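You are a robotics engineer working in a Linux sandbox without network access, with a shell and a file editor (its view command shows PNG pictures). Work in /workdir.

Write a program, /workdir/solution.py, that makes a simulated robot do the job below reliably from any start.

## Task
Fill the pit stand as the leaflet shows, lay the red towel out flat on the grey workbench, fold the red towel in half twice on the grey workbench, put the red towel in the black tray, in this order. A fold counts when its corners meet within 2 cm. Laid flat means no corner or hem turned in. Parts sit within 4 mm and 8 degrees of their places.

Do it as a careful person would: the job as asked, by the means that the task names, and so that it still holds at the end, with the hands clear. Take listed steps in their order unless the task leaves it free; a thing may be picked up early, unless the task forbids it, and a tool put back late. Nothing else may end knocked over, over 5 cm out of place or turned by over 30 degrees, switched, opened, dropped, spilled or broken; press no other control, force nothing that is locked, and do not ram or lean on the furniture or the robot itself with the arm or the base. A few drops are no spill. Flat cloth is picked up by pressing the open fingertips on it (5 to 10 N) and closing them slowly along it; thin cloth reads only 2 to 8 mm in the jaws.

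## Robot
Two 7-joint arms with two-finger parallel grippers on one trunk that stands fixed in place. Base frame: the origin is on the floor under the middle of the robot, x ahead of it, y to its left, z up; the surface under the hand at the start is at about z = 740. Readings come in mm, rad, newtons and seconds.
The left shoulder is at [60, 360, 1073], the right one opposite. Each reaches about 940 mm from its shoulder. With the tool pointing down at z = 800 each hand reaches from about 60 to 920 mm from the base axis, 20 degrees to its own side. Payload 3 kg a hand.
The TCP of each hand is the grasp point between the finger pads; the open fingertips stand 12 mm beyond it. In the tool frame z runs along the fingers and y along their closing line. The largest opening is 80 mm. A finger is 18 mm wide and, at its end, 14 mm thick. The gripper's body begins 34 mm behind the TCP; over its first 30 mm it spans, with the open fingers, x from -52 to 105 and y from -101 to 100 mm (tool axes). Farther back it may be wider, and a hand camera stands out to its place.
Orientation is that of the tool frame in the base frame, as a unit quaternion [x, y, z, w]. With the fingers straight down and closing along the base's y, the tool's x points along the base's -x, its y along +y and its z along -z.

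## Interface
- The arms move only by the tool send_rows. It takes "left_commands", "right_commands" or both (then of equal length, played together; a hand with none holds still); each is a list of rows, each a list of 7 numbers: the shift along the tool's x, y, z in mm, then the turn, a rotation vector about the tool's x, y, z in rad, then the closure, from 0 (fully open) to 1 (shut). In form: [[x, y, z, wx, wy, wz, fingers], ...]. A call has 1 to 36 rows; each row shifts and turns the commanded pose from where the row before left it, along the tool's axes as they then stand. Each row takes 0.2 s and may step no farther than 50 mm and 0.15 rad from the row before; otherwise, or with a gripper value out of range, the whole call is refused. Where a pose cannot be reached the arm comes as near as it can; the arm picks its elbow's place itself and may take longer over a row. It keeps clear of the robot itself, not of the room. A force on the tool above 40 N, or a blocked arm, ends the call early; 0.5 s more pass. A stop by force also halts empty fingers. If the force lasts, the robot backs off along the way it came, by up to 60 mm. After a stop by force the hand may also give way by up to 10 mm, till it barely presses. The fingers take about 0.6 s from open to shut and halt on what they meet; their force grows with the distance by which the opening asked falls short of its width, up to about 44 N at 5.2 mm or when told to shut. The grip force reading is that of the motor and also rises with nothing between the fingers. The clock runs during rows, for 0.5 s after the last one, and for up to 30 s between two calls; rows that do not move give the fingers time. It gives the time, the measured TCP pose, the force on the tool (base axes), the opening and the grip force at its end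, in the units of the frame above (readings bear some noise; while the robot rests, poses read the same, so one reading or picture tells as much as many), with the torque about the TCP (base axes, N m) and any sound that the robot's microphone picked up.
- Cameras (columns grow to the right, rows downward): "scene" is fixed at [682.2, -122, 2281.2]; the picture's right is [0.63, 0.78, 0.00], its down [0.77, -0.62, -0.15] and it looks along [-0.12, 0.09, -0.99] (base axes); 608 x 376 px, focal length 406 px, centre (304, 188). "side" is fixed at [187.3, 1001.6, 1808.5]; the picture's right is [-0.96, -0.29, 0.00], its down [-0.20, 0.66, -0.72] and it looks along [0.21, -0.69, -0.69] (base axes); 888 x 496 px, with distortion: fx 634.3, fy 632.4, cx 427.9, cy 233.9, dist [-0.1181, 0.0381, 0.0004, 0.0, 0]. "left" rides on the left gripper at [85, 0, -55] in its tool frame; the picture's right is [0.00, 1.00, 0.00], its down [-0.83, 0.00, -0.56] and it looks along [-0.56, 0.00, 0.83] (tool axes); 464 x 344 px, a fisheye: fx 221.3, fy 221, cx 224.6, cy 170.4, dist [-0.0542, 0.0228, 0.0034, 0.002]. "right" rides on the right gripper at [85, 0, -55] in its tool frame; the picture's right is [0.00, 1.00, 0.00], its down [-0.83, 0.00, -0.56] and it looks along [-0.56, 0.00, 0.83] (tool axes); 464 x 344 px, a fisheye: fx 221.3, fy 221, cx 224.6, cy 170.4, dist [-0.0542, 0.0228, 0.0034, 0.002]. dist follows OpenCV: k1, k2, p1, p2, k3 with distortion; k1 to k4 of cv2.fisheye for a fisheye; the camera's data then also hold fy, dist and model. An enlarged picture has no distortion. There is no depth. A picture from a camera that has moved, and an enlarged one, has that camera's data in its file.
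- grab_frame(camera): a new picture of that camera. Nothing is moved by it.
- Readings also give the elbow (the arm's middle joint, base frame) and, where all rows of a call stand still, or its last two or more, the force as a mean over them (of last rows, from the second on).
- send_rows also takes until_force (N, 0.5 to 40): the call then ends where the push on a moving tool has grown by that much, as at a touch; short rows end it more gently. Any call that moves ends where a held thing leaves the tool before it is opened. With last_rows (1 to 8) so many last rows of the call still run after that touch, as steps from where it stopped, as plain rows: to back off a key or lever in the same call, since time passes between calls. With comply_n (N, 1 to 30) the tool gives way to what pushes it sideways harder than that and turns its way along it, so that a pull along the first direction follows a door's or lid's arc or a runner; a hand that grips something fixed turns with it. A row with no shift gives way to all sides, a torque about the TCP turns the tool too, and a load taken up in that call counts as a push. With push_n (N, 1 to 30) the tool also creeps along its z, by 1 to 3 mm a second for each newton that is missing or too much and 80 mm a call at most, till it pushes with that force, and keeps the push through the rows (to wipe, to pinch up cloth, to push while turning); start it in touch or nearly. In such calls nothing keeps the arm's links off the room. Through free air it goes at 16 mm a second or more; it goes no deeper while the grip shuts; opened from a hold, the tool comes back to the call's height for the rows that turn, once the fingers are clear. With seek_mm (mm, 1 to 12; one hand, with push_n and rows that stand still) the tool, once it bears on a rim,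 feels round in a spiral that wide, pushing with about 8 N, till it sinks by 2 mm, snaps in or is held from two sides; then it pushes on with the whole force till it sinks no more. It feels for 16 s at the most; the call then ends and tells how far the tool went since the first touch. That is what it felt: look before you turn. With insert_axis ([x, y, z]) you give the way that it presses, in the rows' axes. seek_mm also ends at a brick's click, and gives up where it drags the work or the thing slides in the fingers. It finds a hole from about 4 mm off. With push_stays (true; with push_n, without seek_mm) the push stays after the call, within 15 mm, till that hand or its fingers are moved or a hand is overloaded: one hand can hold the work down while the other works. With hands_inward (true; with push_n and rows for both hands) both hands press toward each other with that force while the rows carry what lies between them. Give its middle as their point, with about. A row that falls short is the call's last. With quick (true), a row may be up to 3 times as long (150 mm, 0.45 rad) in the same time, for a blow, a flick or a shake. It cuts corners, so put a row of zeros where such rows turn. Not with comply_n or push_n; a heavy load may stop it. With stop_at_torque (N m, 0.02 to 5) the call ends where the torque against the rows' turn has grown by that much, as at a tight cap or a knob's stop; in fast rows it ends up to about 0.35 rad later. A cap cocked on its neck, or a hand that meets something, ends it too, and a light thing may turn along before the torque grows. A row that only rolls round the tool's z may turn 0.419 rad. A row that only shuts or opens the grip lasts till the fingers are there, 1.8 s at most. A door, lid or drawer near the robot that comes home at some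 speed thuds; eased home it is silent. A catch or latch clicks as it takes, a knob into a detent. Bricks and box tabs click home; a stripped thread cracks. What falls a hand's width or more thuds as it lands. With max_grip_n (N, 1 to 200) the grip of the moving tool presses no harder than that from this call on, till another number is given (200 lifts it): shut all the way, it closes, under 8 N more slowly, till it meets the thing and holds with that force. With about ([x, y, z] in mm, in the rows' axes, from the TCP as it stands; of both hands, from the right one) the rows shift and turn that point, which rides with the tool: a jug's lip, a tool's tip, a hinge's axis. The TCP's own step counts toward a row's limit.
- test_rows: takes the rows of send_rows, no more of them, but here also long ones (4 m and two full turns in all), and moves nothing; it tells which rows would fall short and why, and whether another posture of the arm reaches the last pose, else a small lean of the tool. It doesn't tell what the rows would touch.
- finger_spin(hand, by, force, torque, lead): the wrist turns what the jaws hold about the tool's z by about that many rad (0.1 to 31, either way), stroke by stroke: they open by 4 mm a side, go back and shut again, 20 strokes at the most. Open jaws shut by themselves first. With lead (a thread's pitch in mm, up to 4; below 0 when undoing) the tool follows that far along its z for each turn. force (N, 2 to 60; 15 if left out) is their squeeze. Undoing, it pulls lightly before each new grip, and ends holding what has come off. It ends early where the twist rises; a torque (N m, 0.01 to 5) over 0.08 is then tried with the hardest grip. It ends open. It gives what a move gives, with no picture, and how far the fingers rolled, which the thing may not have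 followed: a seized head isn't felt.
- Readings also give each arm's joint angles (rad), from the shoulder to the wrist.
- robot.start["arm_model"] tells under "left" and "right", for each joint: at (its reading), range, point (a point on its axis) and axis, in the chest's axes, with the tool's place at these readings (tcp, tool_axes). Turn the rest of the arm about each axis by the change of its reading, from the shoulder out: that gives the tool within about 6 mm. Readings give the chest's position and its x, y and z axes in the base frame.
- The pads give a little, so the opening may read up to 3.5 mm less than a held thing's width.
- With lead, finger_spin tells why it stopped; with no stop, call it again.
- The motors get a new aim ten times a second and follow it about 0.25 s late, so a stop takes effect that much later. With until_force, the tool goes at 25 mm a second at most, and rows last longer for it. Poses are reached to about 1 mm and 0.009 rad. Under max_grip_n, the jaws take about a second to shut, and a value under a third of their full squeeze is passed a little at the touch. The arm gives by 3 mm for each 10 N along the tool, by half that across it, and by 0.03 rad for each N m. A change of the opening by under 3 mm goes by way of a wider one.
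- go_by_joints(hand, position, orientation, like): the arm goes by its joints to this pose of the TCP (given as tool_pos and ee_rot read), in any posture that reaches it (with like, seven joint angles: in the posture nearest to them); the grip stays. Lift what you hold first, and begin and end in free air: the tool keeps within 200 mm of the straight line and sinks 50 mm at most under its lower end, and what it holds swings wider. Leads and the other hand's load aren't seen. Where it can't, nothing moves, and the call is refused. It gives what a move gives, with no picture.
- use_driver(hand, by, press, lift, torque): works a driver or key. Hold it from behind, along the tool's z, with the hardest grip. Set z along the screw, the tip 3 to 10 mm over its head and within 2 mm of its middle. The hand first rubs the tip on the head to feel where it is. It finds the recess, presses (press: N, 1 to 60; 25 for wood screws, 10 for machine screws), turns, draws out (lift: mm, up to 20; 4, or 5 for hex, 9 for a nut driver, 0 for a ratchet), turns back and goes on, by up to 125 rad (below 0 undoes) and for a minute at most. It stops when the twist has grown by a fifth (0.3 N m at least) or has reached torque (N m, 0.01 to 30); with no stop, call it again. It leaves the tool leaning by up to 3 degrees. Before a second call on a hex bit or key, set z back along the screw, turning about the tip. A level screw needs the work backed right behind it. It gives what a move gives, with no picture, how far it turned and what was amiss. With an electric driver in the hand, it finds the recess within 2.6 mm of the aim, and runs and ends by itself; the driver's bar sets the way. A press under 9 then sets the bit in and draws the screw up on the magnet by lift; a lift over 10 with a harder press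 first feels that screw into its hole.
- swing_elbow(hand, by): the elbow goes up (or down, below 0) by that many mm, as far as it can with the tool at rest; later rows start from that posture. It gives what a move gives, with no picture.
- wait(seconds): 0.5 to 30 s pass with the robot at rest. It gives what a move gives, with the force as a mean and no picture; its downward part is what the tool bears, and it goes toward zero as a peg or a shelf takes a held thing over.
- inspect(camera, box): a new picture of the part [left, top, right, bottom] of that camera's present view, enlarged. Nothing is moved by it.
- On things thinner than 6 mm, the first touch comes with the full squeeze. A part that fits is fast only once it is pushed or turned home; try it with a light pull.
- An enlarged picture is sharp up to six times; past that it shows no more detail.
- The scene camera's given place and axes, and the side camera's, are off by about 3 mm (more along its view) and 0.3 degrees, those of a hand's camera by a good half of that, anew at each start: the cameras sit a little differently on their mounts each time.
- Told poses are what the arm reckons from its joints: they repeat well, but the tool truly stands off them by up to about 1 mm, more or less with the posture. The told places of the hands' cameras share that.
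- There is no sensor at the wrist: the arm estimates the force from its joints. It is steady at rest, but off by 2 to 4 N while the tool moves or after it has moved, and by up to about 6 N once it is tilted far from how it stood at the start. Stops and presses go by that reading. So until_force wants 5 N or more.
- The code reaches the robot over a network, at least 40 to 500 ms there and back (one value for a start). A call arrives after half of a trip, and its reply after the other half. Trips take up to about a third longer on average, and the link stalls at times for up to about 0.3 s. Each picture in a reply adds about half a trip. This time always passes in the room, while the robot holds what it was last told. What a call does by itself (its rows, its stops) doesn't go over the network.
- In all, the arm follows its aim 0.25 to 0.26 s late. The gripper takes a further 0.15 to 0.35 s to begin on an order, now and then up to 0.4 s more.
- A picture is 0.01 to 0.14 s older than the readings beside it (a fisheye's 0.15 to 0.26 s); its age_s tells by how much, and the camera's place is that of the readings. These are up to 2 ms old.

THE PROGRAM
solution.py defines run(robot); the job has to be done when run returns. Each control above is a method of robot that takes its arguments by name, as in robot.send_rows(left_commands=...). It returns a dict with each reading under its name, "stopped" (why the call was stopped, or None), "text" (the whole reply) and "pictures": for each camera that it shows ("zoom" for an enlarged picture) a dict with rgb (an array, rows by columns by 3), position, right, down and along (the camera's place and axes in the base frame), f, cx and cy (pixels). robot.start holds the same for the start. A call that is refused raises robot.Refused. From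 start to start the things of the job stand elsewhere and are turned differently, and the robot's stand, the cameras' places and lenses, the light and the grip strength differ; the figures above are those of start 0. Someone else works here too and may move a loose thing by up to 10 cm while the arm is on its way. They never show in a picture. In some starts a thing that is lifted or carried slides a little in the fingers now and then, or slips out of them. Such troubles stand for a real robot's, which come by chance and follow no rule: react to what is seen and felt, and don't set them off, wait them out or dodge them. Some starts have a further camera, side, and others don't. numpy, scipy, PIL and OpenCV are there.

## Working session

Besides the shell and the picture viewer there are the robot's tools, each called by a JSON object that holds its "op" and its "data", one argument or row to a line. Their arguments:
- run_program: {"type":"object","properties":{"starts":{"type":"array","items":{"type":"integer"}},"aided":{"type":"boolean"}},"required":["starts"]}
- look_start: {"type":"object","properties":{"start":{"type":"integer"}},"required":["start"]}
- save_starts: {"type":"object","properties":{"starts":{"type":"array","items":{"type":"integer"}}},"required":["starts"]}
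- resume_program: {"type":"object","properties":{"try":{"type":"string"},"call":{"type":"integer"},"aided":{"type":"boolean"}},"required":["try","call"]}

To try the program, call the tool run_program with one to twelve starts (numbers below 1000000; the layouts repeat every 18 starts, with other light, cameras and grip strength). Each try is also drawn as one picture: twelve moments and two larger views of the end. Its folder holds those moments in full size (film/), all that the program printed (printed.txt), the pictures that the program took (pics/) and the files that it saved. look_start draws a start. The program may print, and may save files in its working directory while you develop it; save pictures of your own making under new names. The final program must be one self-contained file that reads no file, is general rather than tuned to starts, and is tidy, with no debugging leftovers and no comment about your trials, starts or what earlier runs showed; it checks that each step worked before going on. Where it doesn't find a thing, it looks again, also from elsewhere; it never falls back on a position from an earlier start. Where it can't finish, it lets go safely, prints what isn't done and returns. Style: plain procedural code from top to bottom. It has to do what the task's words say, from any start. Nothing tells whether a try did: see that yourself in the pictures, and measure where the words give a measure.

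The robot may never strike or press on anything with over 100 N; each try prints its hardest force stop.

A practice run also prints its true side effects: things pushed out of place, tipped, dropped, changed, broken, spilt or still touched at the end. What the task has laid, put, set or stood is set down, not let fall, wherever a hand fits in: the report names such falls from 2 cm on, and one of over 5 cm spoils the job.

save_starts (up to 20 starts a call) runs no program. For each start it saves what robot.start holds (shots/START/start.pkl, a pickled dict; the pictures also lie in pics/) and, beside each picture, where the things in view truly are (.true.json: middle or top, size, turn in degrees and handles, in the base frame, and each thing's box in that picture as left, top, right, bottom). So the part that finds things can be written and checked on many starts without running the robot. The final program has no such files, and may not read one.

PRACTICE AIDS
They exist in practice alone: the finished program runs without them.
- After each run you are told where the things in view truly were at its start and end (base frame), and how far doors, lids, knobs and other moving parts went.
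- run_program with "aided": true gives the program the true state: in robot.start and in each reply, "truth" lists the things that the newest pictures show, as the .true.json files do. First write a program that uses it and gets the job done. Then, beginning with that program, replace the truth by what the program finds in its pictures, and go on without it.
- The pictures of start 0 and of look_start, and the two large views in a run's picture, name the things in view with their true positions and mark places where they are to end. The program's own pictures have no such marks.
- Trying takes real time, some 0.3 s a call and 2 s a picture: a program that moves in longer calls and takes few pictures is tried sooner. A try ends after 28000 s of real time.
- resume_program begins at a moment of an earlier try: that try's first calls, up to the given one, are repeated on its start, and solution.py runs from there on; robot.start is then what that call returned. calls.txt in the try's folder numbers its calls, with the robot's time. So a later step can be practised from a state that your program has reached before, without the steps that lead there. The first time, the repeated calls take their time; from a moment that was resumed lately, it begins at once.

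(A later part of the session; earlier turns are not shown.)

{"op": "run_program", "data": {
  "starts": [192,193,194,195,196,197,198,199,200,201,202,203]
}}

```text
start 192: the program ran to its end; ended at 1247 s after 621 calls; force stops 0; side effects: none; picture: runs/047_start192/film.png
truly, at the start (base frame, mm): pit stand middle [458.0, 304.0, 751.0], turned 82.0 degrees; red oil tube middle [488.0, 3.0, 779.0], turned 92.0 degrees; yellow oil tube middle [756.0, 224.0, 779.0], turned 127.0 degrees; green oil tube middle [678.0, 88.0, 779.0], turned -8.0 degrees; hard case battery middle [777.0, 343.0, 769.0], turned 23.0 degrees; hard case battery middle [702.0, 137.0, 756.0], turned 154.0 degrees; purple nut driver middle [596.0, 290.0, 754.0], turned -90.0 degrees; orange nut driver middle [596.0, 386.0, 754.0], turned -90.0 degrees; teal nut driver middle [596.0, 194.0, 754.0], turned -90.0 degrees; pink nut driver middle [596.0, 338.0, 754.0], turned -90.0 degrees; silver nut driver middle [596.0, 242.0, 754.0], turned -90.0 degrees; red towel middle [786.0, -249.0, 758.0], its own corners [[753.0, -239.0, 743.0], [704.0, -335.0, 743.0], [933.0, -281.0, 744.0], [779.0, -100.0, 744.0]], 37% lying open; grey workbench top [770.0, 40.0, 740.0], turned 90.0 degrees; towel tray top [500.0, -246.0, 744.0], turned -84.0 degrees; black tray middle [500.0, -246.0, 755.0], turned -84.0 degrees; pit kit board middle [630.0, 290.0, 743.0], turned -90.0 degrees
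truly, at the end (base frame, mm): pit stand middle [457.0, 304.0, 751.0], turned 82.0 degrees; red oil tube middle [420.0, 231.0, 784.0], turned 81.0 degrees; yellow oil tube middle [427.0, 273.0, 784.0], turned 44.0 degrees; green oil tube middle [432.0, 314.0, 784.0], turned -16.0 degrees; hard case battery middle [443.0, 391.0, 774.0], turned -98.0 degrees; hard case battery middle [438.0, 353.0, 774.0], turned -98.0 degrees; purple nut driver middle [472.0, 215.0, 791.0], turned 81.0 degrees; orange nut driver middle [478.0, 257.0, 791.0], turned -159.0 degrees; teal nut driver middle [485.0, 300.0, 791.0], turned 141.0 degrees; pink nut driver middle [491.0, 343.0, 791.0], turned -39.0 degrees; silver nut driver middle [497.0, 385.0, 791.0], turned 141.0 degrees; red towel middle [498.0, -247.0, 756.0], its own corners [[566.0, -170.0, 752.0], [554.0, -163.0, 747.0], [564.0, -171.0, 768.0], [569.0, -164.0, 758.0]], 27% lying open; grey workbench top [770.0, 40.0, 740.0], turned 90.0 degrees; towel tray top [500.0, -247.0, 744.0], turned -85.0 degrees; black tray middle [500.0, -247.0, 755.0], turned -85.0 degrees
The stand is filled, and the towel lies folded in the tray, its corners about 9 mm apart.

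start 193: the program ran to its end; ended at 890 s after 582 calls; force stops 0; side effects: none; picture: runs/047_start193/film.png
truly, at the start (base frame, mm): pit stand middle [368.0, 272.0, 751.0], turned -88.0 degrees; red oil tube middle [518.0, 3.0, 779.0], turned -6.0 degrees; yellow oil tube middle [515.0, 455.0, 779.0], turned -14.0 degrees; green oil tube middle [648.0, 81.0, 779.0], turned 54.0 degrees; hard case battery middle [409.0, 6.0, 769.0], turned -154.0 degrees; hard case battery middle [575.0, 189.0, 775.0], turned 45.0 degrees; purple nut driver middle [496.0, 240.0, 754.0], turned -90.0 degrees; orange nut driver middle [496.0, 336.0, 754.0], turned -90.0 degrees; teal nut driver middle [496.0, 144.0, 754.0], turned -90.0 degrees; pink nut driver middle [496.0, 288.0, 754.0], turned -90.0 degrees; silver nut driver middle [496.0, 192.0, 754.0], turned -90.0 degrees; red towel middle [695.0, -327.0, 760.0], its own corners [[680.0, -295.0, 743.0], [589.0, -366.0, 743.0], [797.0, -429.0, 743.0], [760.0, -203.0, 744.0]], 33% lying open; grey workbench top [670.0, -10.0, 740.0], turned 90.0 degrees; towel tray top [389.0, -389.0, 744.0], turned -90.0 degrees; pit kit board middle [530.0, 240.0, 743.0], turned -90.0 degrees; pit stand leaflet middle [815.0, 144.0, 873.0], turned -87.0 degrees
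truly, at the end (base frame, mm): pit stand middle [368.0, 272.0, 751.0], turned -88.0 degrees; red oil tube middle [391.0, 351.0, 784.0], turned -22.0 degrees; yellow oil tube middle [392.0, 308.0, 784.0], turned 64.0 degrees; green oil tube middle [394.0, 266.0, 784.0], turned 141.0 degrees; hard case battery middle [395.0, 226.0, 774.0], turned -88.0 degrees; hard case battery middle [396.0, 188.0, 774.0], turned 92.0 degrees; purple nut driver middle [338.0, 357.0, 791.0], turned 92.0 degrees; orange nut driver middle [339.0, 314.0, 791.0], turned 31.0 degrees; teal nut driver middle [340.0, 271.0, 791.0], turned 31.0 degrees; pink nut driver middle [341.0, 228.0, 791.0], turned -29.0 degrees; silver nut driver middle [342.0, 185.0, 791.0], turned -29.0 degrees; red towel middle [393.0, -400.0, 756.0], its own corners [[471.0, -331.0, 747.0], [474.0, -339.0, 751.0], [478.0, -337.0, 756.0], [471.0, -337.0, 765.0]], 27% lying open; grey workbench top [670.0, -10.0, 740.0], turned 90.0 degrees; towel tray top [391.0, -386.0, 744.0], turned -90.0 degrees; black tray middle [391.0, -386.0, 755.0], turned -90.0 degrees
The stand is filled, and the towel lies folded in the tray, its corners about 11 mm apart.

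start 194: the program ran to its end; ended at 997 s after 610 calls; force stops 0; side effects: none; picture: runs/047_start194/film.png
truly, at the start (base frame, mm): pit stand middle [364.0, 344.0, 751.0], turned -94.0 degrees; red oil tube middle [275.0, 341.0, 779.0], turned 6.0 degrees; yellow oil tube middle [518.0, 111.0, 779.0], turned -44.0 degrees; green oil tube middle [676.0, 372.0, 779.0], turned -170.0 degrees; hard case battery middle [615.0, 252.0, 775.0], turned -147.0 degrees; hard case battery middle [646.0, 452.0, 769.0], turned 162.0 degrees; purple nut driver middle [496.0, 340.0, 754.0], turned -90.0 degrees; orange nut driver middle [496.0, 436.0, 754.0], turned -90.0 degrees; teal nut driver middle [496.0, 244.0, 754.0], turned -90.0 degrees; pink nut driver middle [496.0, 388.0, 754.0], turned -90.0 degrees; silver nut driver middle [496.0, 292.0, 754.0], turned -90.0 degrees; red towel middle [683.0, -316.0, 759.0], its own corners [[670.0, -287.0, 743.0], [573.0, -337.0, 743.0], [789.0, -418.0, 743.0], [758.0, -196.0, 745.0]], 34% lying open; grey workbench top [670.0, 90.0, 740.0], turned 90.0 degrees; towel tray top [397.0, -283.0, 744.0], turned -87.0 degrees; pit kit board middle [530.0, 340.0, 743.0], turned -90.0 degrees; black tray middle [397.0, -283.0, 755.0], turned -87.0 degrees
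truly, at the end (base frame, mm): pit stand middle [364.0, 344.0, 751.0], turned -94.0 degrees; red oil tube middle [395.0, 421.0, 784.0], turned 28.0 degrees; yellow oil tube middle [392.0, 378.0, 784.0], turned 69.0 degrees; green oil tube middle [389.0, 336.0, 784.0], turned -34.0 degrees; hard case battery middle [387.0, 296.0, 774.0], turned -94.0 degrees; hard case battery middle [385.0, 258.0, 774.0], turned -94.0 degrees; purple nut driver middle [341.0, 432.0, 791.0], turned 146.0 degrees; orange nut driver middle [338.0, 389.0, 791.0], turned 26.0 degrees; teal nut driver middle [336.0, 346.0, 791.0], turned 26.0 degrees; pink nut driver middle [333.0, 303.0, 791.0], turned 26.0 degrees; silver nut driver middle [331.0, 260.0, 791.0], turned 26.0 degrees; red towel middle [390.0, -283.0, 755.0], its own corners [[455.0, -202.0, 747.0], [458.0, -204.0, 752.0], [466.0, -207.0, 757.0], [446.0, -208.0, 773.0]], 26% lying open; grey workbench top [670.0, 90.0, 740.0], turned 90.0 degrees; towel tray top [393.0, -285.0, 744.0], turned -89.0 degrees; black tray middle [393.0, -285.0, 755.0], turned -89.0 degrees
The stand is filled, and the towel lies folded in the tray, its corners about 18 mm apart.

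start 195: the program ran to its end; ended at 1505 s after 872 calls; force stops 0; side effects: towel tray was pushed out of place; picture: runs/047_start195/film.png
truly, at the start (base frame, mm): pit stand middle [351.0, 114.0, 751.0], turned -102.0 degrees; red oil tube middle [364.0, 268.0, 779.0], turned 78.0 degrees; yellow oil tube middle [423.0, 361.0, 779.0], turned -43.0 degrees; green oil tube middle [671.0, 334.0, 753.0], turned -80.0 degrees; hard case battery middle [649.0, 236.0, 769.0], turned -18.0 degrees; hard case battery middle [614.0, 44.0, 769.0], turned 69.0 degrees; purple nut driver middle [496.0, 190.0, 754.0], turned -90.0 degrees; orange nut driver middle [496.0, 286.0, 754.0], turned -90.0 degrees; teal nut driver middle [496.0, 94.0, 754.0], turned -90.0 degrees; pink nut driver middle [496.0, 238.0, 754.0], turned -90.0 degrees; silver nut driver middle [496.0, 142.0, 754.0], turned -90.0 degrees; red towel middle [691.0, -433.0, 758.0], its own corners [[673.0, -415.0, 743.0], [582.0, -474.0, 743.0], [805.0, -529.0, 744.0], [739.0, -288.0, 744.0]], 37% lying open; grey workbench top [670.0, -60.0, 740.0], turned 90.0 degrees; towel tray top [412.0, -332.0, 744.0], turned -93.0 degrees; pit kit board middle [530.0, 190.0, 743.0], turned -90.0 degrees; pit stand leaflet middle [822.0, 93.0, 873.0], turned -95.0 degrees
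truly, at the end (base frame, mm): pit stand middle [351.0, 114.0, 751.0], turned -102.0 degrees; red oil tube middle [393.0, 185.0, 784.0], turned -81.0 degrees; yellow oil tube middle [383.0, 143.0, 784.0], turned 47.0 degrees; green oil tube middle [375.0, 103.0, 784.0], turned 154.0 degrees; hard case battery middle [366.0, 63.0, 774.0], turned 77.0 degrees; hard case battery middle [359.0, 26.0, 774.0], turned -102.0 degrees; purple nut driver middle [342.0, 204.0, 791.0], turned 77.0 degrees; orange nut driver middle [333.0, 162.0, 791.0], turned -42.0 degrees; teal nut driver middle [324.0, 120.0, 791.0], turned -43.0 degrees; pink nut driver middle [314.0, 78.0, 791.0], turned -43.0 degrees; silver nut driver middle [305.0, 36.0, 791.0], turned -43.0 degrees; red towel middle [396.0, -249.0, 756.0], its own corners [[448.0, -163.0, 753.0], [447.0, -162.0, 747.0], [439.0, -162.0, 767.0], [459.0, -162.0, 762.0]], 26% lying open; grey workbench top [670.0, -60.0, 740.0], turned 90.0 degrees; towel tray top [405.0, -267.0, 744.0], turned -90.0 degrees; black tray middle [405.0, -267.0, 755.0], turned -90.0 degrees
The stand is filled, and the towel lies folded in the tray, its corners about 18 mm apart.

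start 196: the program ran to its end; ended at 1758 s after 1137 calls; force stops 0; side effects: none; picture: runs/047_start196/film.png
truly, at the start (base frame, mm): pit stand middle [383.0, 282.0, 751.0], turned -92.0 degrees; red oil tube middle [545.0, 433.0, 779.0], turned 161.0 degrees; yellow oil tube middle [561.0, 5.0, 779.0], turned 46.0 degrees; green oil tube middle [719.0, 119.0, 779.0], turned 142.0 degrees; hard case battery middle [703.0, 366.0, 749.0], turned 130.0 degrees; hard case battery middle [724.0, 290.0, 769.0], turned 86.0 degrees; purple nut driver middle [546.0, 240.0, 754.0], turned -90.0 degrees; orange nut driver middle [546.0, 336.0, 754.0], turned -90.0 degrees; teal nut driver middle [546.0, 144.0, 754.0], turned -90.0 degrees; pink nut driver middle [546.0, 288.0, 754.0], turned -90.0 degrees; silver nut driver middle [546.0, 192.0, 754.0], turned -90.0 degrees; red towel middle [731.0, -392.0, 758.0], its own corners [[708.0, -377.0, 743.0], [632.0, -460.0, 743.0], [840.0, -467.0, 743.0], [747.0, -238.0, 744.0]], 38% lying open; grey workbench top [720.0, -10.0, 740.0], turned 90.0 degrees; towel tray top [436.0, -356.0, 744.0], turned -90.0 degrees; pit kit board middle [580.0, 240.0, 743.0], turned -90.0 degrees; pit stand leaflet middle [888.0, 154.0, 873.0], turned -83.0 degrees
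truly, at the end (base frame, mm): pit stand middle [381.0, 282.0, 751.0], turned -91.0 degrees; red oil tube middle [409.0, 359.0, 784.0], turned 125.0 degrees; yellow oil tube middle [409.0, 317.0, 784.0], turned 105.0 degrees; green oil tube middle [407.0, 275.0, 784.0], turned 168.0 degrees; hard case battery middle [405.0, 197.0, 774.0], turned 88.0 degrees; hard case battery middle [407.0, 235.0, 774.0], turned 89.0 degrees; purple nut driver middle [356.0, 368.0, 791.0], turned -31.0 degrees; orange nut driver middle [355.0, 325.0, 791.0], turned 28.0 degrees; teal nut driver middle [354.0, 282.0, 791.0], turned 28.0 degrees; pink nut driver middle [352.0, 239.0, 791.0], turned 28.0 degrees; silver nut driver middle [352.0, 197.0, 791.0], turned -32.0 degrees; red towel middle [433.0, -359.0, 756.0], its own corners [[504.0, -283.0, 747.0], [509.0, -286.0, 752.0], [513.0, -292.0, 757.0], [506.0, -295.0, 768.0]], 27% lying open; grey workbench top [720.0, -10.0, 740.0], turned 90.0 degrees; towel tray top [426.0, -358.0, 744.0], turned -91.0 degrees; black tray middle [426.0, -358.0, 755.0], turned -91.0 degrees
The stand is filled, and the towel lies folded in the tray, its corners about 20 mm apart.

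start 197: the program ran to its end; ended at 1475 s after 903 calls; force stops 0; side effects: none; picture: runs/047_start197/film.png
truly, at the start (base frame, mm): pit stand middle [343.0, 185.0, 751.0], turned 82.0 degrees; red oil tube middle [655.0, 54.0, 779.0], turned -23.0 degrees; yellow oil tube middle [661.0, 168.0, 779.0], turned 30.0 degrees; green oil tube middle [602.0, 191.0, 785.0], turned -96.0 degrees; hard case battery middle [383.0, 349.0, 769.0], turned 97.0 degrees; hard case battery middle [556.0, -6.0, 769.0], turned 130.0 degrees; purple nut driver middle [496.0, 190.0, 754.0], turned -90.0 degrees; orange nut driver middle [496.0, 286.0, 754.0], turned -90.0 degrees; teal nut driver middle [496.0, 94.0, 754.0], turned -90.0 degrees; pink nut driver middle [496.0, 238.0, 754.0], turned -90.0 degrees; silver nut driver middle [496.0, 142.0, 754.0], turned -90.0 degrees; red towel middle [671.0, -391.0, 759.0], its own corners [[648.0, -381.0, 743.0], [588.0, -477.0, 743.0], [809.0, -439.0, 744.0], [651.0, -240.0, 744.0]], 38% lying open; grey workbench top [670.0, -60.0, 740.0], turned 90.0 degrees; towel tray top [385.0, -367.0, 744.0], turned -92.0 degrees; pit kit board middle [530.0, 190.0, 743.0], turned -90.0 degrees; black tray middle [385.0, -367.0, 755.0], turned -92.0 degrees
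truly, at the end (base frame, mm): pit stand middle [343.0, 185.0, 751.0], turned 82.0 degrees; red oil tube middle [305.0, 111.0, 784.0], turned 10.0 degrees; yellow oil tube middle [311.0, 153.0, 784.0], turned -52.0 degrees; green oil tube middle [317.0, 194.0, 784.0], turned 0.0 degrees; hard case battery middle [324.0, 234.0, 774.0], turned -98.0 degrees; hard case battery middle [328.0, 272.0, 774.0], turned -98.0 degrees; purple nut driver middle [358.0, 96.0, 791.0], turned -158.0 degrees; orange nut driver middle [365.0, 139.0, 791.0], turned 142.0 degrees; teal nut driver middle [370.0, 181.0, 791.0], turned 142.0 degrees; pink nut driver middle [376.0, 224.0, 791.0], turned 142.0 degrees; silver nut driver middle [382.0, 266.0, 791.0], turned 142.0 degrees; red towel middle [386.0, -369.0, 756.0], its own corners [[467.0, -303.0, 753.0], [463.0, -298.0, 747.0], [455.0, -301.0, 764.0], [471.0, -305.0, 759.0]], 27% lying open; grey workbench top [670.0, -60.0, 740.0], turned 90.0 degrees; towel tray top [385.0, -365.0, 744.0], turned -92.0 degrees; black tray middle [385.0, -365.0, 755.0], turned -92.0 degrees
The stand is filled, and the towel lies folded in the tray, its corners about 15 mm apart.

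start 198: the program ran to its end; ended at 1065 s after 537 calls; force stops 0; side effects: none; picture: runs/047_start198/film.png
truly, at the start (base frame, mm): pit stand middle [379.0, 261.0, 751.0], turned -93.0 degrees; red oil tube middle [669.0, 347.0, 785.0], turned -147.0 degrees; yellow oil tube middle [491.0, 424.0, 779.0], turned -97.0 degrees; green oil tube middle [648.0, 21.0, 779.0], turned -144.0 degrees; hard case battery middle [595.0, -4.0, 769.0], turned 101.0 degrees; hard case battery middle [709.0, 110.0, 769.0], turned 22.0 degrees; purple nut driver middle [546.0, 240.0, 754.0], turned -90.0 degrees; orange nut driver middle [546.0, 336.0, 754.0], turned -90.0 degrees; teal nut driver middle [546.0, 144.0, 754.0], turned -90.0 degrees; pink nut driver middle [546.0, 288.0, 754.0], turned -90.0 degrees; silver nut driver middle [546.0, 192.0, 754.0], turned -90.0 degrees; red towel middle [719.0, -340.0, 758.0], its own corners [[694.0, -332.0, 743.0], [641.0, -429.0, 743.0], [859.0, -381.0, 744.0], [698.0, -188.0, 744.0]], 38% lying open; grey workbench top [720.0, -10.0, 740.0], turned 90.0 degrees; towel tray top [439.0, -352.0, 744.0], turned -89.0 degrees; black tray middle [439.0, -352.0, 755.0], turned -89.0 degrees; pit kit board middle [580.0, 240.0, 743.0], turned -90.0 degrees
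truly, at the end (base frame, mm): pit stand middle [379.0, 261.0, 751.0], turned -93.0 degrees; red oil tube middle [408.0, 337.0, 784.0], turned -175.0 degrees; yellow oil tube middle [406.0, 296.0, 784.0], turned -43.0 degrees; green oil tube middle [405.0, 253.0, 784.0], turned -80.0 degrees; hard case battery middle [401.0, 175.0, 774.0], turned -93.0 degrees; hard case battery middle [403.0, 214.0, 774.0], turned 87.0 degrees; purple nut driver middle [355.0, 348.0, 791.0], turned 147.0 degrees; orange nut driver middle [353.0, 305.0, 791.0], turned 28.0 degrees; teal nut driver middle [351.0, 262.0, 791.0], turned -33.0 degrees; pink nut driver middle [349.0, 220.0, 791.0], turned 28.0 degrees; silver nut driver middle [347.0, 176.0, 791.0], turned -33.0 degrees; red towel middle [436.0, -360.0, 756.0], its own corners [[514.0, -293.0, 747.0], [514.0, -296.0, 753.0], [523.0, -297.0, 758.0], [507.0, -291.0, 766.0]], 27% lying open; grey workbench top [720.0, -10.0, 740.0], turned 90.0 degrees; towel tray top [434.0, -350.0, 744.0], turned -90.0 degrees; black tray middle [434.0, -350.0, 755.0], turned -90.0 degrees
The stand is filled, and the towel lies folded in the tray, its corners about 16 mm apart.

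start 199: the program ran to its end; ended at 1188 s after 1034 calls; force stops 0; side effects: nut driver teal on the floor; picture: runs/047_start199/film.png
truly, at the start (base frame, mm): pit stand middle [455.0, 257.0, 751.0], turned -100.0 degrees; red oil tube middle [576.0, -14.0, 779.0], turned -140.0 degrees; yellow oil tube middle [736.0, 9.0, 779.0], turned 77.0 degrees; green oil tube middle [426.0, 83.0, 779.0], turned 127.0 degrees; hard case battery middle [610.0, -66.0, 769.0], turned 3.0 degrees; hard case battery middle [776.0, 153.0, 769.0], turned -141.0 degrees; purple nut driver middle [596.0, 190.0, 754.0], turned -90.0 degrees; orange nut driver middle [596.0, 286.0, 754.0], turned -90.0 degrees; teal nut driver middle [596.0, 94.0, 754.0], turned -90.0 degrees; pink nut driver middle [596.0, 238.0, 754.0], turned -90.0 degrees; silver nut driver middle [596.0, 142.0, 754.0], turned -90.0 degrees; red towel middle [773.0, -359.0, 759.0], its own corners [[750.0, -349.0, 743.0], [692.0, -447.0, 743.0], [911.0, -406.0, 744.0], [758.0, -210.0, 744.0]], 39% lying open; grey workbench top [770.0, -60.0, 740.0], turned 90.0 degrees; towel tray top [493.0, -435.0, 744.0], turned -85.0 degrees; black tray middle [493.0, -435.0, 755.0], turned -85.0 degrees; pit kit board middle [630.0, 190.0, 743.0], turned -90.0 degrees
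truly, at the end (base frame, mm): pit stand middle [455.0, 260.0, 751.0], turned -99.0 degrees; red oil tube middle [494.0, 333.0, 784.0], turned -132.0 degrees; yellow oil tube middle [486.0, 291.0, 784.0], turned 144.0 degrees; green oil tube middle [479.0, 250.0, 784.0], turned 135.0 degrees; hard case battery middle [472.0, 211.0, 774.0], turned 80.0 degrees; hard case battery middle [466.0, 173.0, 774.0], turned -100.0 degrees; purple nut driver middle [441.0, 350.0, 791.0], turned -159.0 degrees; orange nut driver middle [434.0, 307.0, 791.0], turned 20.0 degrees; teal nut driver middle [-121.0, -449.0, 8.0], turned 47.0 degrees; pink nut driver middle [420.0, 222.0, 791.0], turned 141.0 degrees; silver nut driver middle [413.0, 180.0, 791.0], turned -40.0 degrees; red towel middle [773.0, -359.0, 759.0], its own corners [[750.0, -349.0, 743.0], [692.0, -447.0, 743.0], [911.0, -406.0, 744.0], [758.0, -210.0, 744.0]], 39% lying open; grey workbench top [770.0, -60.0, 740.0], turned 90.0 degrees; towel tray top [493.0, -435.0, 744.0], turned -85.0 degrees; black tray middle [493.0, -435.0, 755.0], turned -85.0 degrees
Stopped, because the teal driver for hole 8 is not seen. Not done: seat the teal driver for hole 8; lay the towel flat; fold it once; fold it again; put it in the tray, with the tray at its place.

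start 200: the program ran to its end; ended at 1182 s after 664 calls; force stops 0; side effects: none; picture: runs/047_start200/film.png
truly, at the start (base frame, mm): pit stand middle [446.0, 336.0, 751.0], turned -101.0 degrees; red oil tube middle [754.0, 160.0, 779.0], turned -25.0 degrees; yellow oil tube middle [591.0, 508.0, 779.0], turned -92.0 degrees; green oil tube middle [744.0, 327.0, 779.0], turned 42.0 degrees; hard case battery middle [530.0, 484.0, 769.0], turned -163.0 degrees; hard case battery middle [687.0, 141.0, 769.0], turned -6.0 degrees; purple nut driver middle [596.0, 290.0, 754.0], turned -90.0 degrees; orange nut driver middle [596.0, 386.0, 754.0], turned -90.0 degrees; teal nut driver middle [596.0, 194.0, 754.0], turned -90.0 degrees; pink nut driver middle [596.0, 338.0, 754.0], turned -90.0 degrees; silver nut driver middle [596.0, 242.0, 754.0], turned -90.0 degrees; red towel middle [778.0, -360.0, 759.0], its own corners [[755.0, -336.0, 743.0], [670.0, -404.0, 743.0], [888.0, -458.0, 744.0], [825.0, -216.0, 744.0]], 38% lying open; grey workbench top [770.0, 40.0, 740.0], turned 90.0 degrees; towel tray top [489.0, -333.0, 744.0], turned -89.0 degrees; pit kit board middle [630.0, 290.0, 743.0], turned -90.0 degrees; black tray middle [489.0, -333.0, 755.0], turned -89.0 degrees
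truly, at the end (base frame, mm): pit stand middle [444.0, 335.0, 751.0], turned -101.0 degrees; red oil tube middle [485.0, 407.0, 784.0], turned -64.0 degrees; yellow oil tube middle [476.0, 365.0, 784.0], turned -87.0 degrees; green oil tube middle [468.0, 323.0, 784.0], turned 104.0 degrees; hard case battery middle [460.0, 285.0, 774.0], turned -101.0 degrees; hard case battery middle [453.0, 248.0, 774.0], turned 78.0 degrees; purple nut driver middle [434.0, 425.0, 791.0], turned -161.0 degrees; orange nut driver middle [425.0, 383.0, 791.0], turned 18.0 degrees; teal nut driver middle [417.0, 341.0, 791.0], turned -42.0 degrees; pink nut driver middle [409.0, 298.0, 791.0], turned 18.0 degrees; silver nut driver middle [511.0, 55.0, 748.0], turned 145.0 degrees; red towel middle [778.0, -360.0, 759.0], its own corners [[755.0, -336.0, 743.0], [670.0, -404.0, 743.0], [888.0, -458.0, 744.0], [825.0, -216.0, 744.0]], 38% lying open; grey workbench top [770.0, 40.0, 740.0], turned 90.0 degrees; towel tray top [489.0, -333.0, 744.0], turned -89.0 degrees; black tray middle [489.0, -333.0, 755.0], turned -89.0 degrees
Stopped, because it did not work in many tries. Not done: seat the silver driver for hole 10; lay the towel flat; fold it once; fold it again; put it in the tray, with the tray at its place.

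start 201: the program ran to its end; ended at 951 s after 547 calls; force stops 0; side effects: none; picture: runs/047_start201/film.png
truly, at the start (base frame, mm): pit stand middle [326.0, 386.0, 751.0], turned -86.0 degrees; red oil tube middle [520.0, 205.0, 779.0], turned -15.0 degrees; yellow oil tube middle [646.0, 307.0, 779.0], turned 105.0 degrees; green oil tube middle [576.0, 413.0, 785.0], turned -38.0 degrees; hard case battery middle [683.0, 374.0, 769.0], turned 145.0 degrees; hard case battery middle [410.0, 178.0, 769.0], turned -75.0 degrees; purple nut driver middle [496.0, 340.0, 754.0], turned -90.0 degrees; orange nut driver middle [496.0, 436.0, 754.0], turned -90.0 degrees; teal nut driver middle [496.0, 244.0, 754.0], turned -90.0 degrees; pink nut driver middle [496.0, 388.0, 754.0], turned -90.0 degrees; silver nut driver middle [496.0, 292.0, 754.0], turned -90.0 degrees; red towel middle [699.0, -229.0, 759.0], its own corners [[665.0, -208.0, 743.0], [618.0, -326.0, 743.0], [835.0, -288.0, 744.0], [668.0, -76.0, 744.0]], 42% lying open; grey workbench top [670.0, 90.0, 740.0], turned 90.0 degrees; towel tray top [393.0, -282.0, 744.0], turned -96.0 degrees; pit kit board middle [530.0, 340.0, 743.0], turned -90.0 degrees; black tray middle [393.0, -282.0, 755.0], turned -96.0 degrees
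truly, at the end (base frame, mm): pit stand middle [326.0, 385.0, 751.0], turned -86.0 degrees; red oil tube middle [346.0, 465.0, 784.0], turned 76.0 degrees; yellow oil tube middle [350.0, 423.0, 784.0], turned 178.0 degrees; green oil tube middle [353.0, 380.0, 784.0], turned 80.0 degrees; hard case battery middle [356.0, 342.0, 774.0], turned -86.0 degrees; hard case battery middle [359.0, 303.0, 774.0], turned -86.0 degrees; purple nut driver middle [292.0, 469.0, 791.0], turned 92.0 degrees; orange nut driver middle [296.0, 426.0, 791.0], turned -86.0 degrees; teal nut driver middle [299.0, 383.0, 791.0], turned 94.0 degrees; pink nut driver middle [302.0, 340.0, 791.0], turned 34.0 degrees; silver nut driver middle [305.0, 297.0, 791.0], turned 33.0 degrees; red towel middle [398.0, -289.0, 756.0], its own corners [[487.0, -227.0, 747.0], [486.0, -238.0, 753.0], [489.0, -237.0, 758.0], [473.0, -229.0, 767.0]], 26% lying open; grey workbench top [670.0, 90.0, 740.0], turned 90.0 degrees; towel tray top [390.0, -286.0, 744.0], turned -97.0 degrees; black tray middle [390.0, -286.0, 755.0], turned -97.0 degrees
The stand is filled, and the towel lies folded in the tray, its corners about 17 mm apart.

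start 202: the program ran to its end; ended at 1144 s after 633 calls; force stops 0; side effects: none; picture: runs/047_start202/film.png
truly, at the start (base frame, mm): pit stand middle [387.0, 261.0, 751.0], turned -97.0 degrees; red oil tube middle [724.0, 90.0, 779.0], turned 100.0 degrees; yellow oil tube middle [573.0, 404.0, 779.0], turned 76.0 degrees; green oil tube middle [717.0, 183.0, 779.0], turned -37.0 degrees; hard case battery middle [543.0, 86.0, 769.0], turned -61.0 degrees; hard case battery middle [718.0, 257.0, 769.0], turned 145.0 degrees; purple nut driver middle [546.0, 240.0, 754.0], turned -90.0 degrees; orange nut driver middle [546.0, 336.0, 754.0], turned -90.0 degrees; teal nut driver middle [546.0, 144.0, 754.0], turned -90.0 degrees; pink nut driver middle [546.0, 288.0, 754.0], turned -90.0 degrees; silver nut driver middle [546.0, 192.0, 754.0], turned -90.0 degrees; red towel middle [735.0, -366.0, 758.0], its own corners [[715.0, -350.0, 743.0], [627.0, -409.0, 743.0], [859.0, -451.0, 744.0], [787.0, -225.0, 744.0]], 36% lying open; grey workbench top [720.0, -10.0, 740.0], turned 90.0 degrees; towel tray top [435.0, -377.0, 744.0], turned -92.0 degrees; pit kit board middle [580.0, 240.0, 743.0], turned -90.0 degrees; black tray middle [435.0, -377.0, 755.0], turned -92.0 degrees
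truly, at the end (base frame, mm): pit stand middle [382.0, 261.0, 751.0], turned -99.0 degrees; red oil tube middle [419.0, 334.0, 784.0], turned 165.0 degrees; yellow oil tube middle [412.0, 293.0, 784.0], turned 76.0 degrees; green oil tube middle [406.0, 252.0, 784.0], turned 41.0 degrees; hard case battery middle [400.0, 212.0, 774.0], turned 82.0 degrees; hard case battery middle [395.0, 175.0, 774.0], turned -98.0 degrees; purple nut driver middle [367.0, 351.0, 791.0], turned -159.0 degrees; orange nut driver middle [361.0, 308.0, 791.0], turned 21.0 degrees; teal nut driver middle [354.0, 265.0, 791.0], turned -38.0 degrees; pink nut driver middle [348.0, 223.0, 791.0], turned 22.0 degrees; silver nut driver middle [342.0, 180.0, 791.0], turned -38.0 degrees; red towel middle [427.0, -380.0, 757.0], its own corners [[496.0, -310.0, 752.0], [512.0, -306.0, 755.0], [500.0, -311.0, 772.0], [491.0, -309.0, 747.0]], 27% lying open; grey workbench top [720.0, -10.0, 740.0], turned 90.0 degrees; towel tray top [429.0, -379.0, 744.0], turned -92.0 degrees; black tray middle [429.0, -379.0, 755.0], turned -92.0 degrees
The stand is filled, and the towel lies folded in the tray, its corners about 12 mm apart.

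start 203: the program ran to its end; ended at 1052 s after 562 calls; force stops 0; side effects: none; picture: runs/047_start203/film.png
truly, at the start (base frame, mm): pit stand middle [332.0, 299.0, 751.0], turned -95.0 degrees; red oil tube middle [669.0, 175.0, 779.0], turned 86.0 degrees; yellow oil tube middle [480.0, 156.0, 779.0], turned 0.0 degrees; green oil tube middle [672.0, 223.0, 779.0], turned 12.0 degrees; hard case battery middle [586.0, 377.0, 775.0], turned -158.0 degrees; hard case battery middle [649.0, 355.0, 769.0], turned 6.0 degrees; purple nut driver middle [496.0, 290.0, 754.0], turned -90.0 degrees; orange nut driver middle [496.0, 386.0, 754.0], turned -90.0 degrees; teal nut driver middle [496.0, 194.0, 754.0], turned -90.0 degrees; pink nut driver middle [496.0, 338.0, 754.0], turned -90.0 degrees; silver nut driver middle [496.0, 242.0, 754.0], turned -90.0 degrees; red towel middle [686.0, -277.0, 758.0], its own corners [[669.0, -256.0, 743.0], [577.0, -317.0, 743.0], [793.0, -378.0, 743.0], [739.0, -134.0, 744.0]], 37% lying open; grey workbench top [670.0, 40.0, 740.0], turned 90.0 degrees; towel tray top [398.0, -271.0, 744.0], turned -80.0 degrees; pit kit board middle [530.0, 290.0, 743.0], turned -90.0 degrees; black tray middle [398.0, -271.0, 755.0], turned -80.0 degrees
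truly, at the end (base frame, mm): pit stand middle [332.0, 299.0, 751.0], turned -95.0 degrees; red oil tube middle [364.0, 375.0, 784.0], turned -155.0 degrees; yellow oil tube middle [361.0, 332.0, 784.0], turned 180.0 degrees; green oil tube middle [358.0, 290.0, 784.0], turned 142.0 degrees; hard case battery middle [351.0, 212.0, 774.0], turned -94.0 degrees; hard case battery middle [355.0, 250.0, 774.0], turned 86.0 degrees; purple nut driver middle [311.0, 387.0, 791.0], turned 145.0 degrees; orange nut driver middle [307.0, 343.0, 791.0], turned 85.0 degrees; teal nut driver middle [304.0, 301.0, 791.0], turned 25.0 degrees; pink nut driver middle [301.0, 258.0, 791.0], turned 25.0 degrees; silver nut driver middle [298.0, 215.0, 791.0], turned 25.0 degrees; red towel middle [402.0, -275.0, 756.0], its own corners [[460.0, -187.0, 747.0], [463.0, -194.0, 752.0], [469.0, -193.0, 757.0], [453.0, -189.0, 768.0]], 27% lying open; grey workbench top [670.0, 40.0, 740.0], turned 90.0 degrees; towel tray top [396.0, -271.0, 744.0], turned -80.0 degrees; black tray middle [396.0, -271.0, 755.0], turned -80.0 degrees
The stand is filled, and the towel lies folded in the tray, its corners about 17 mm apart.
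```

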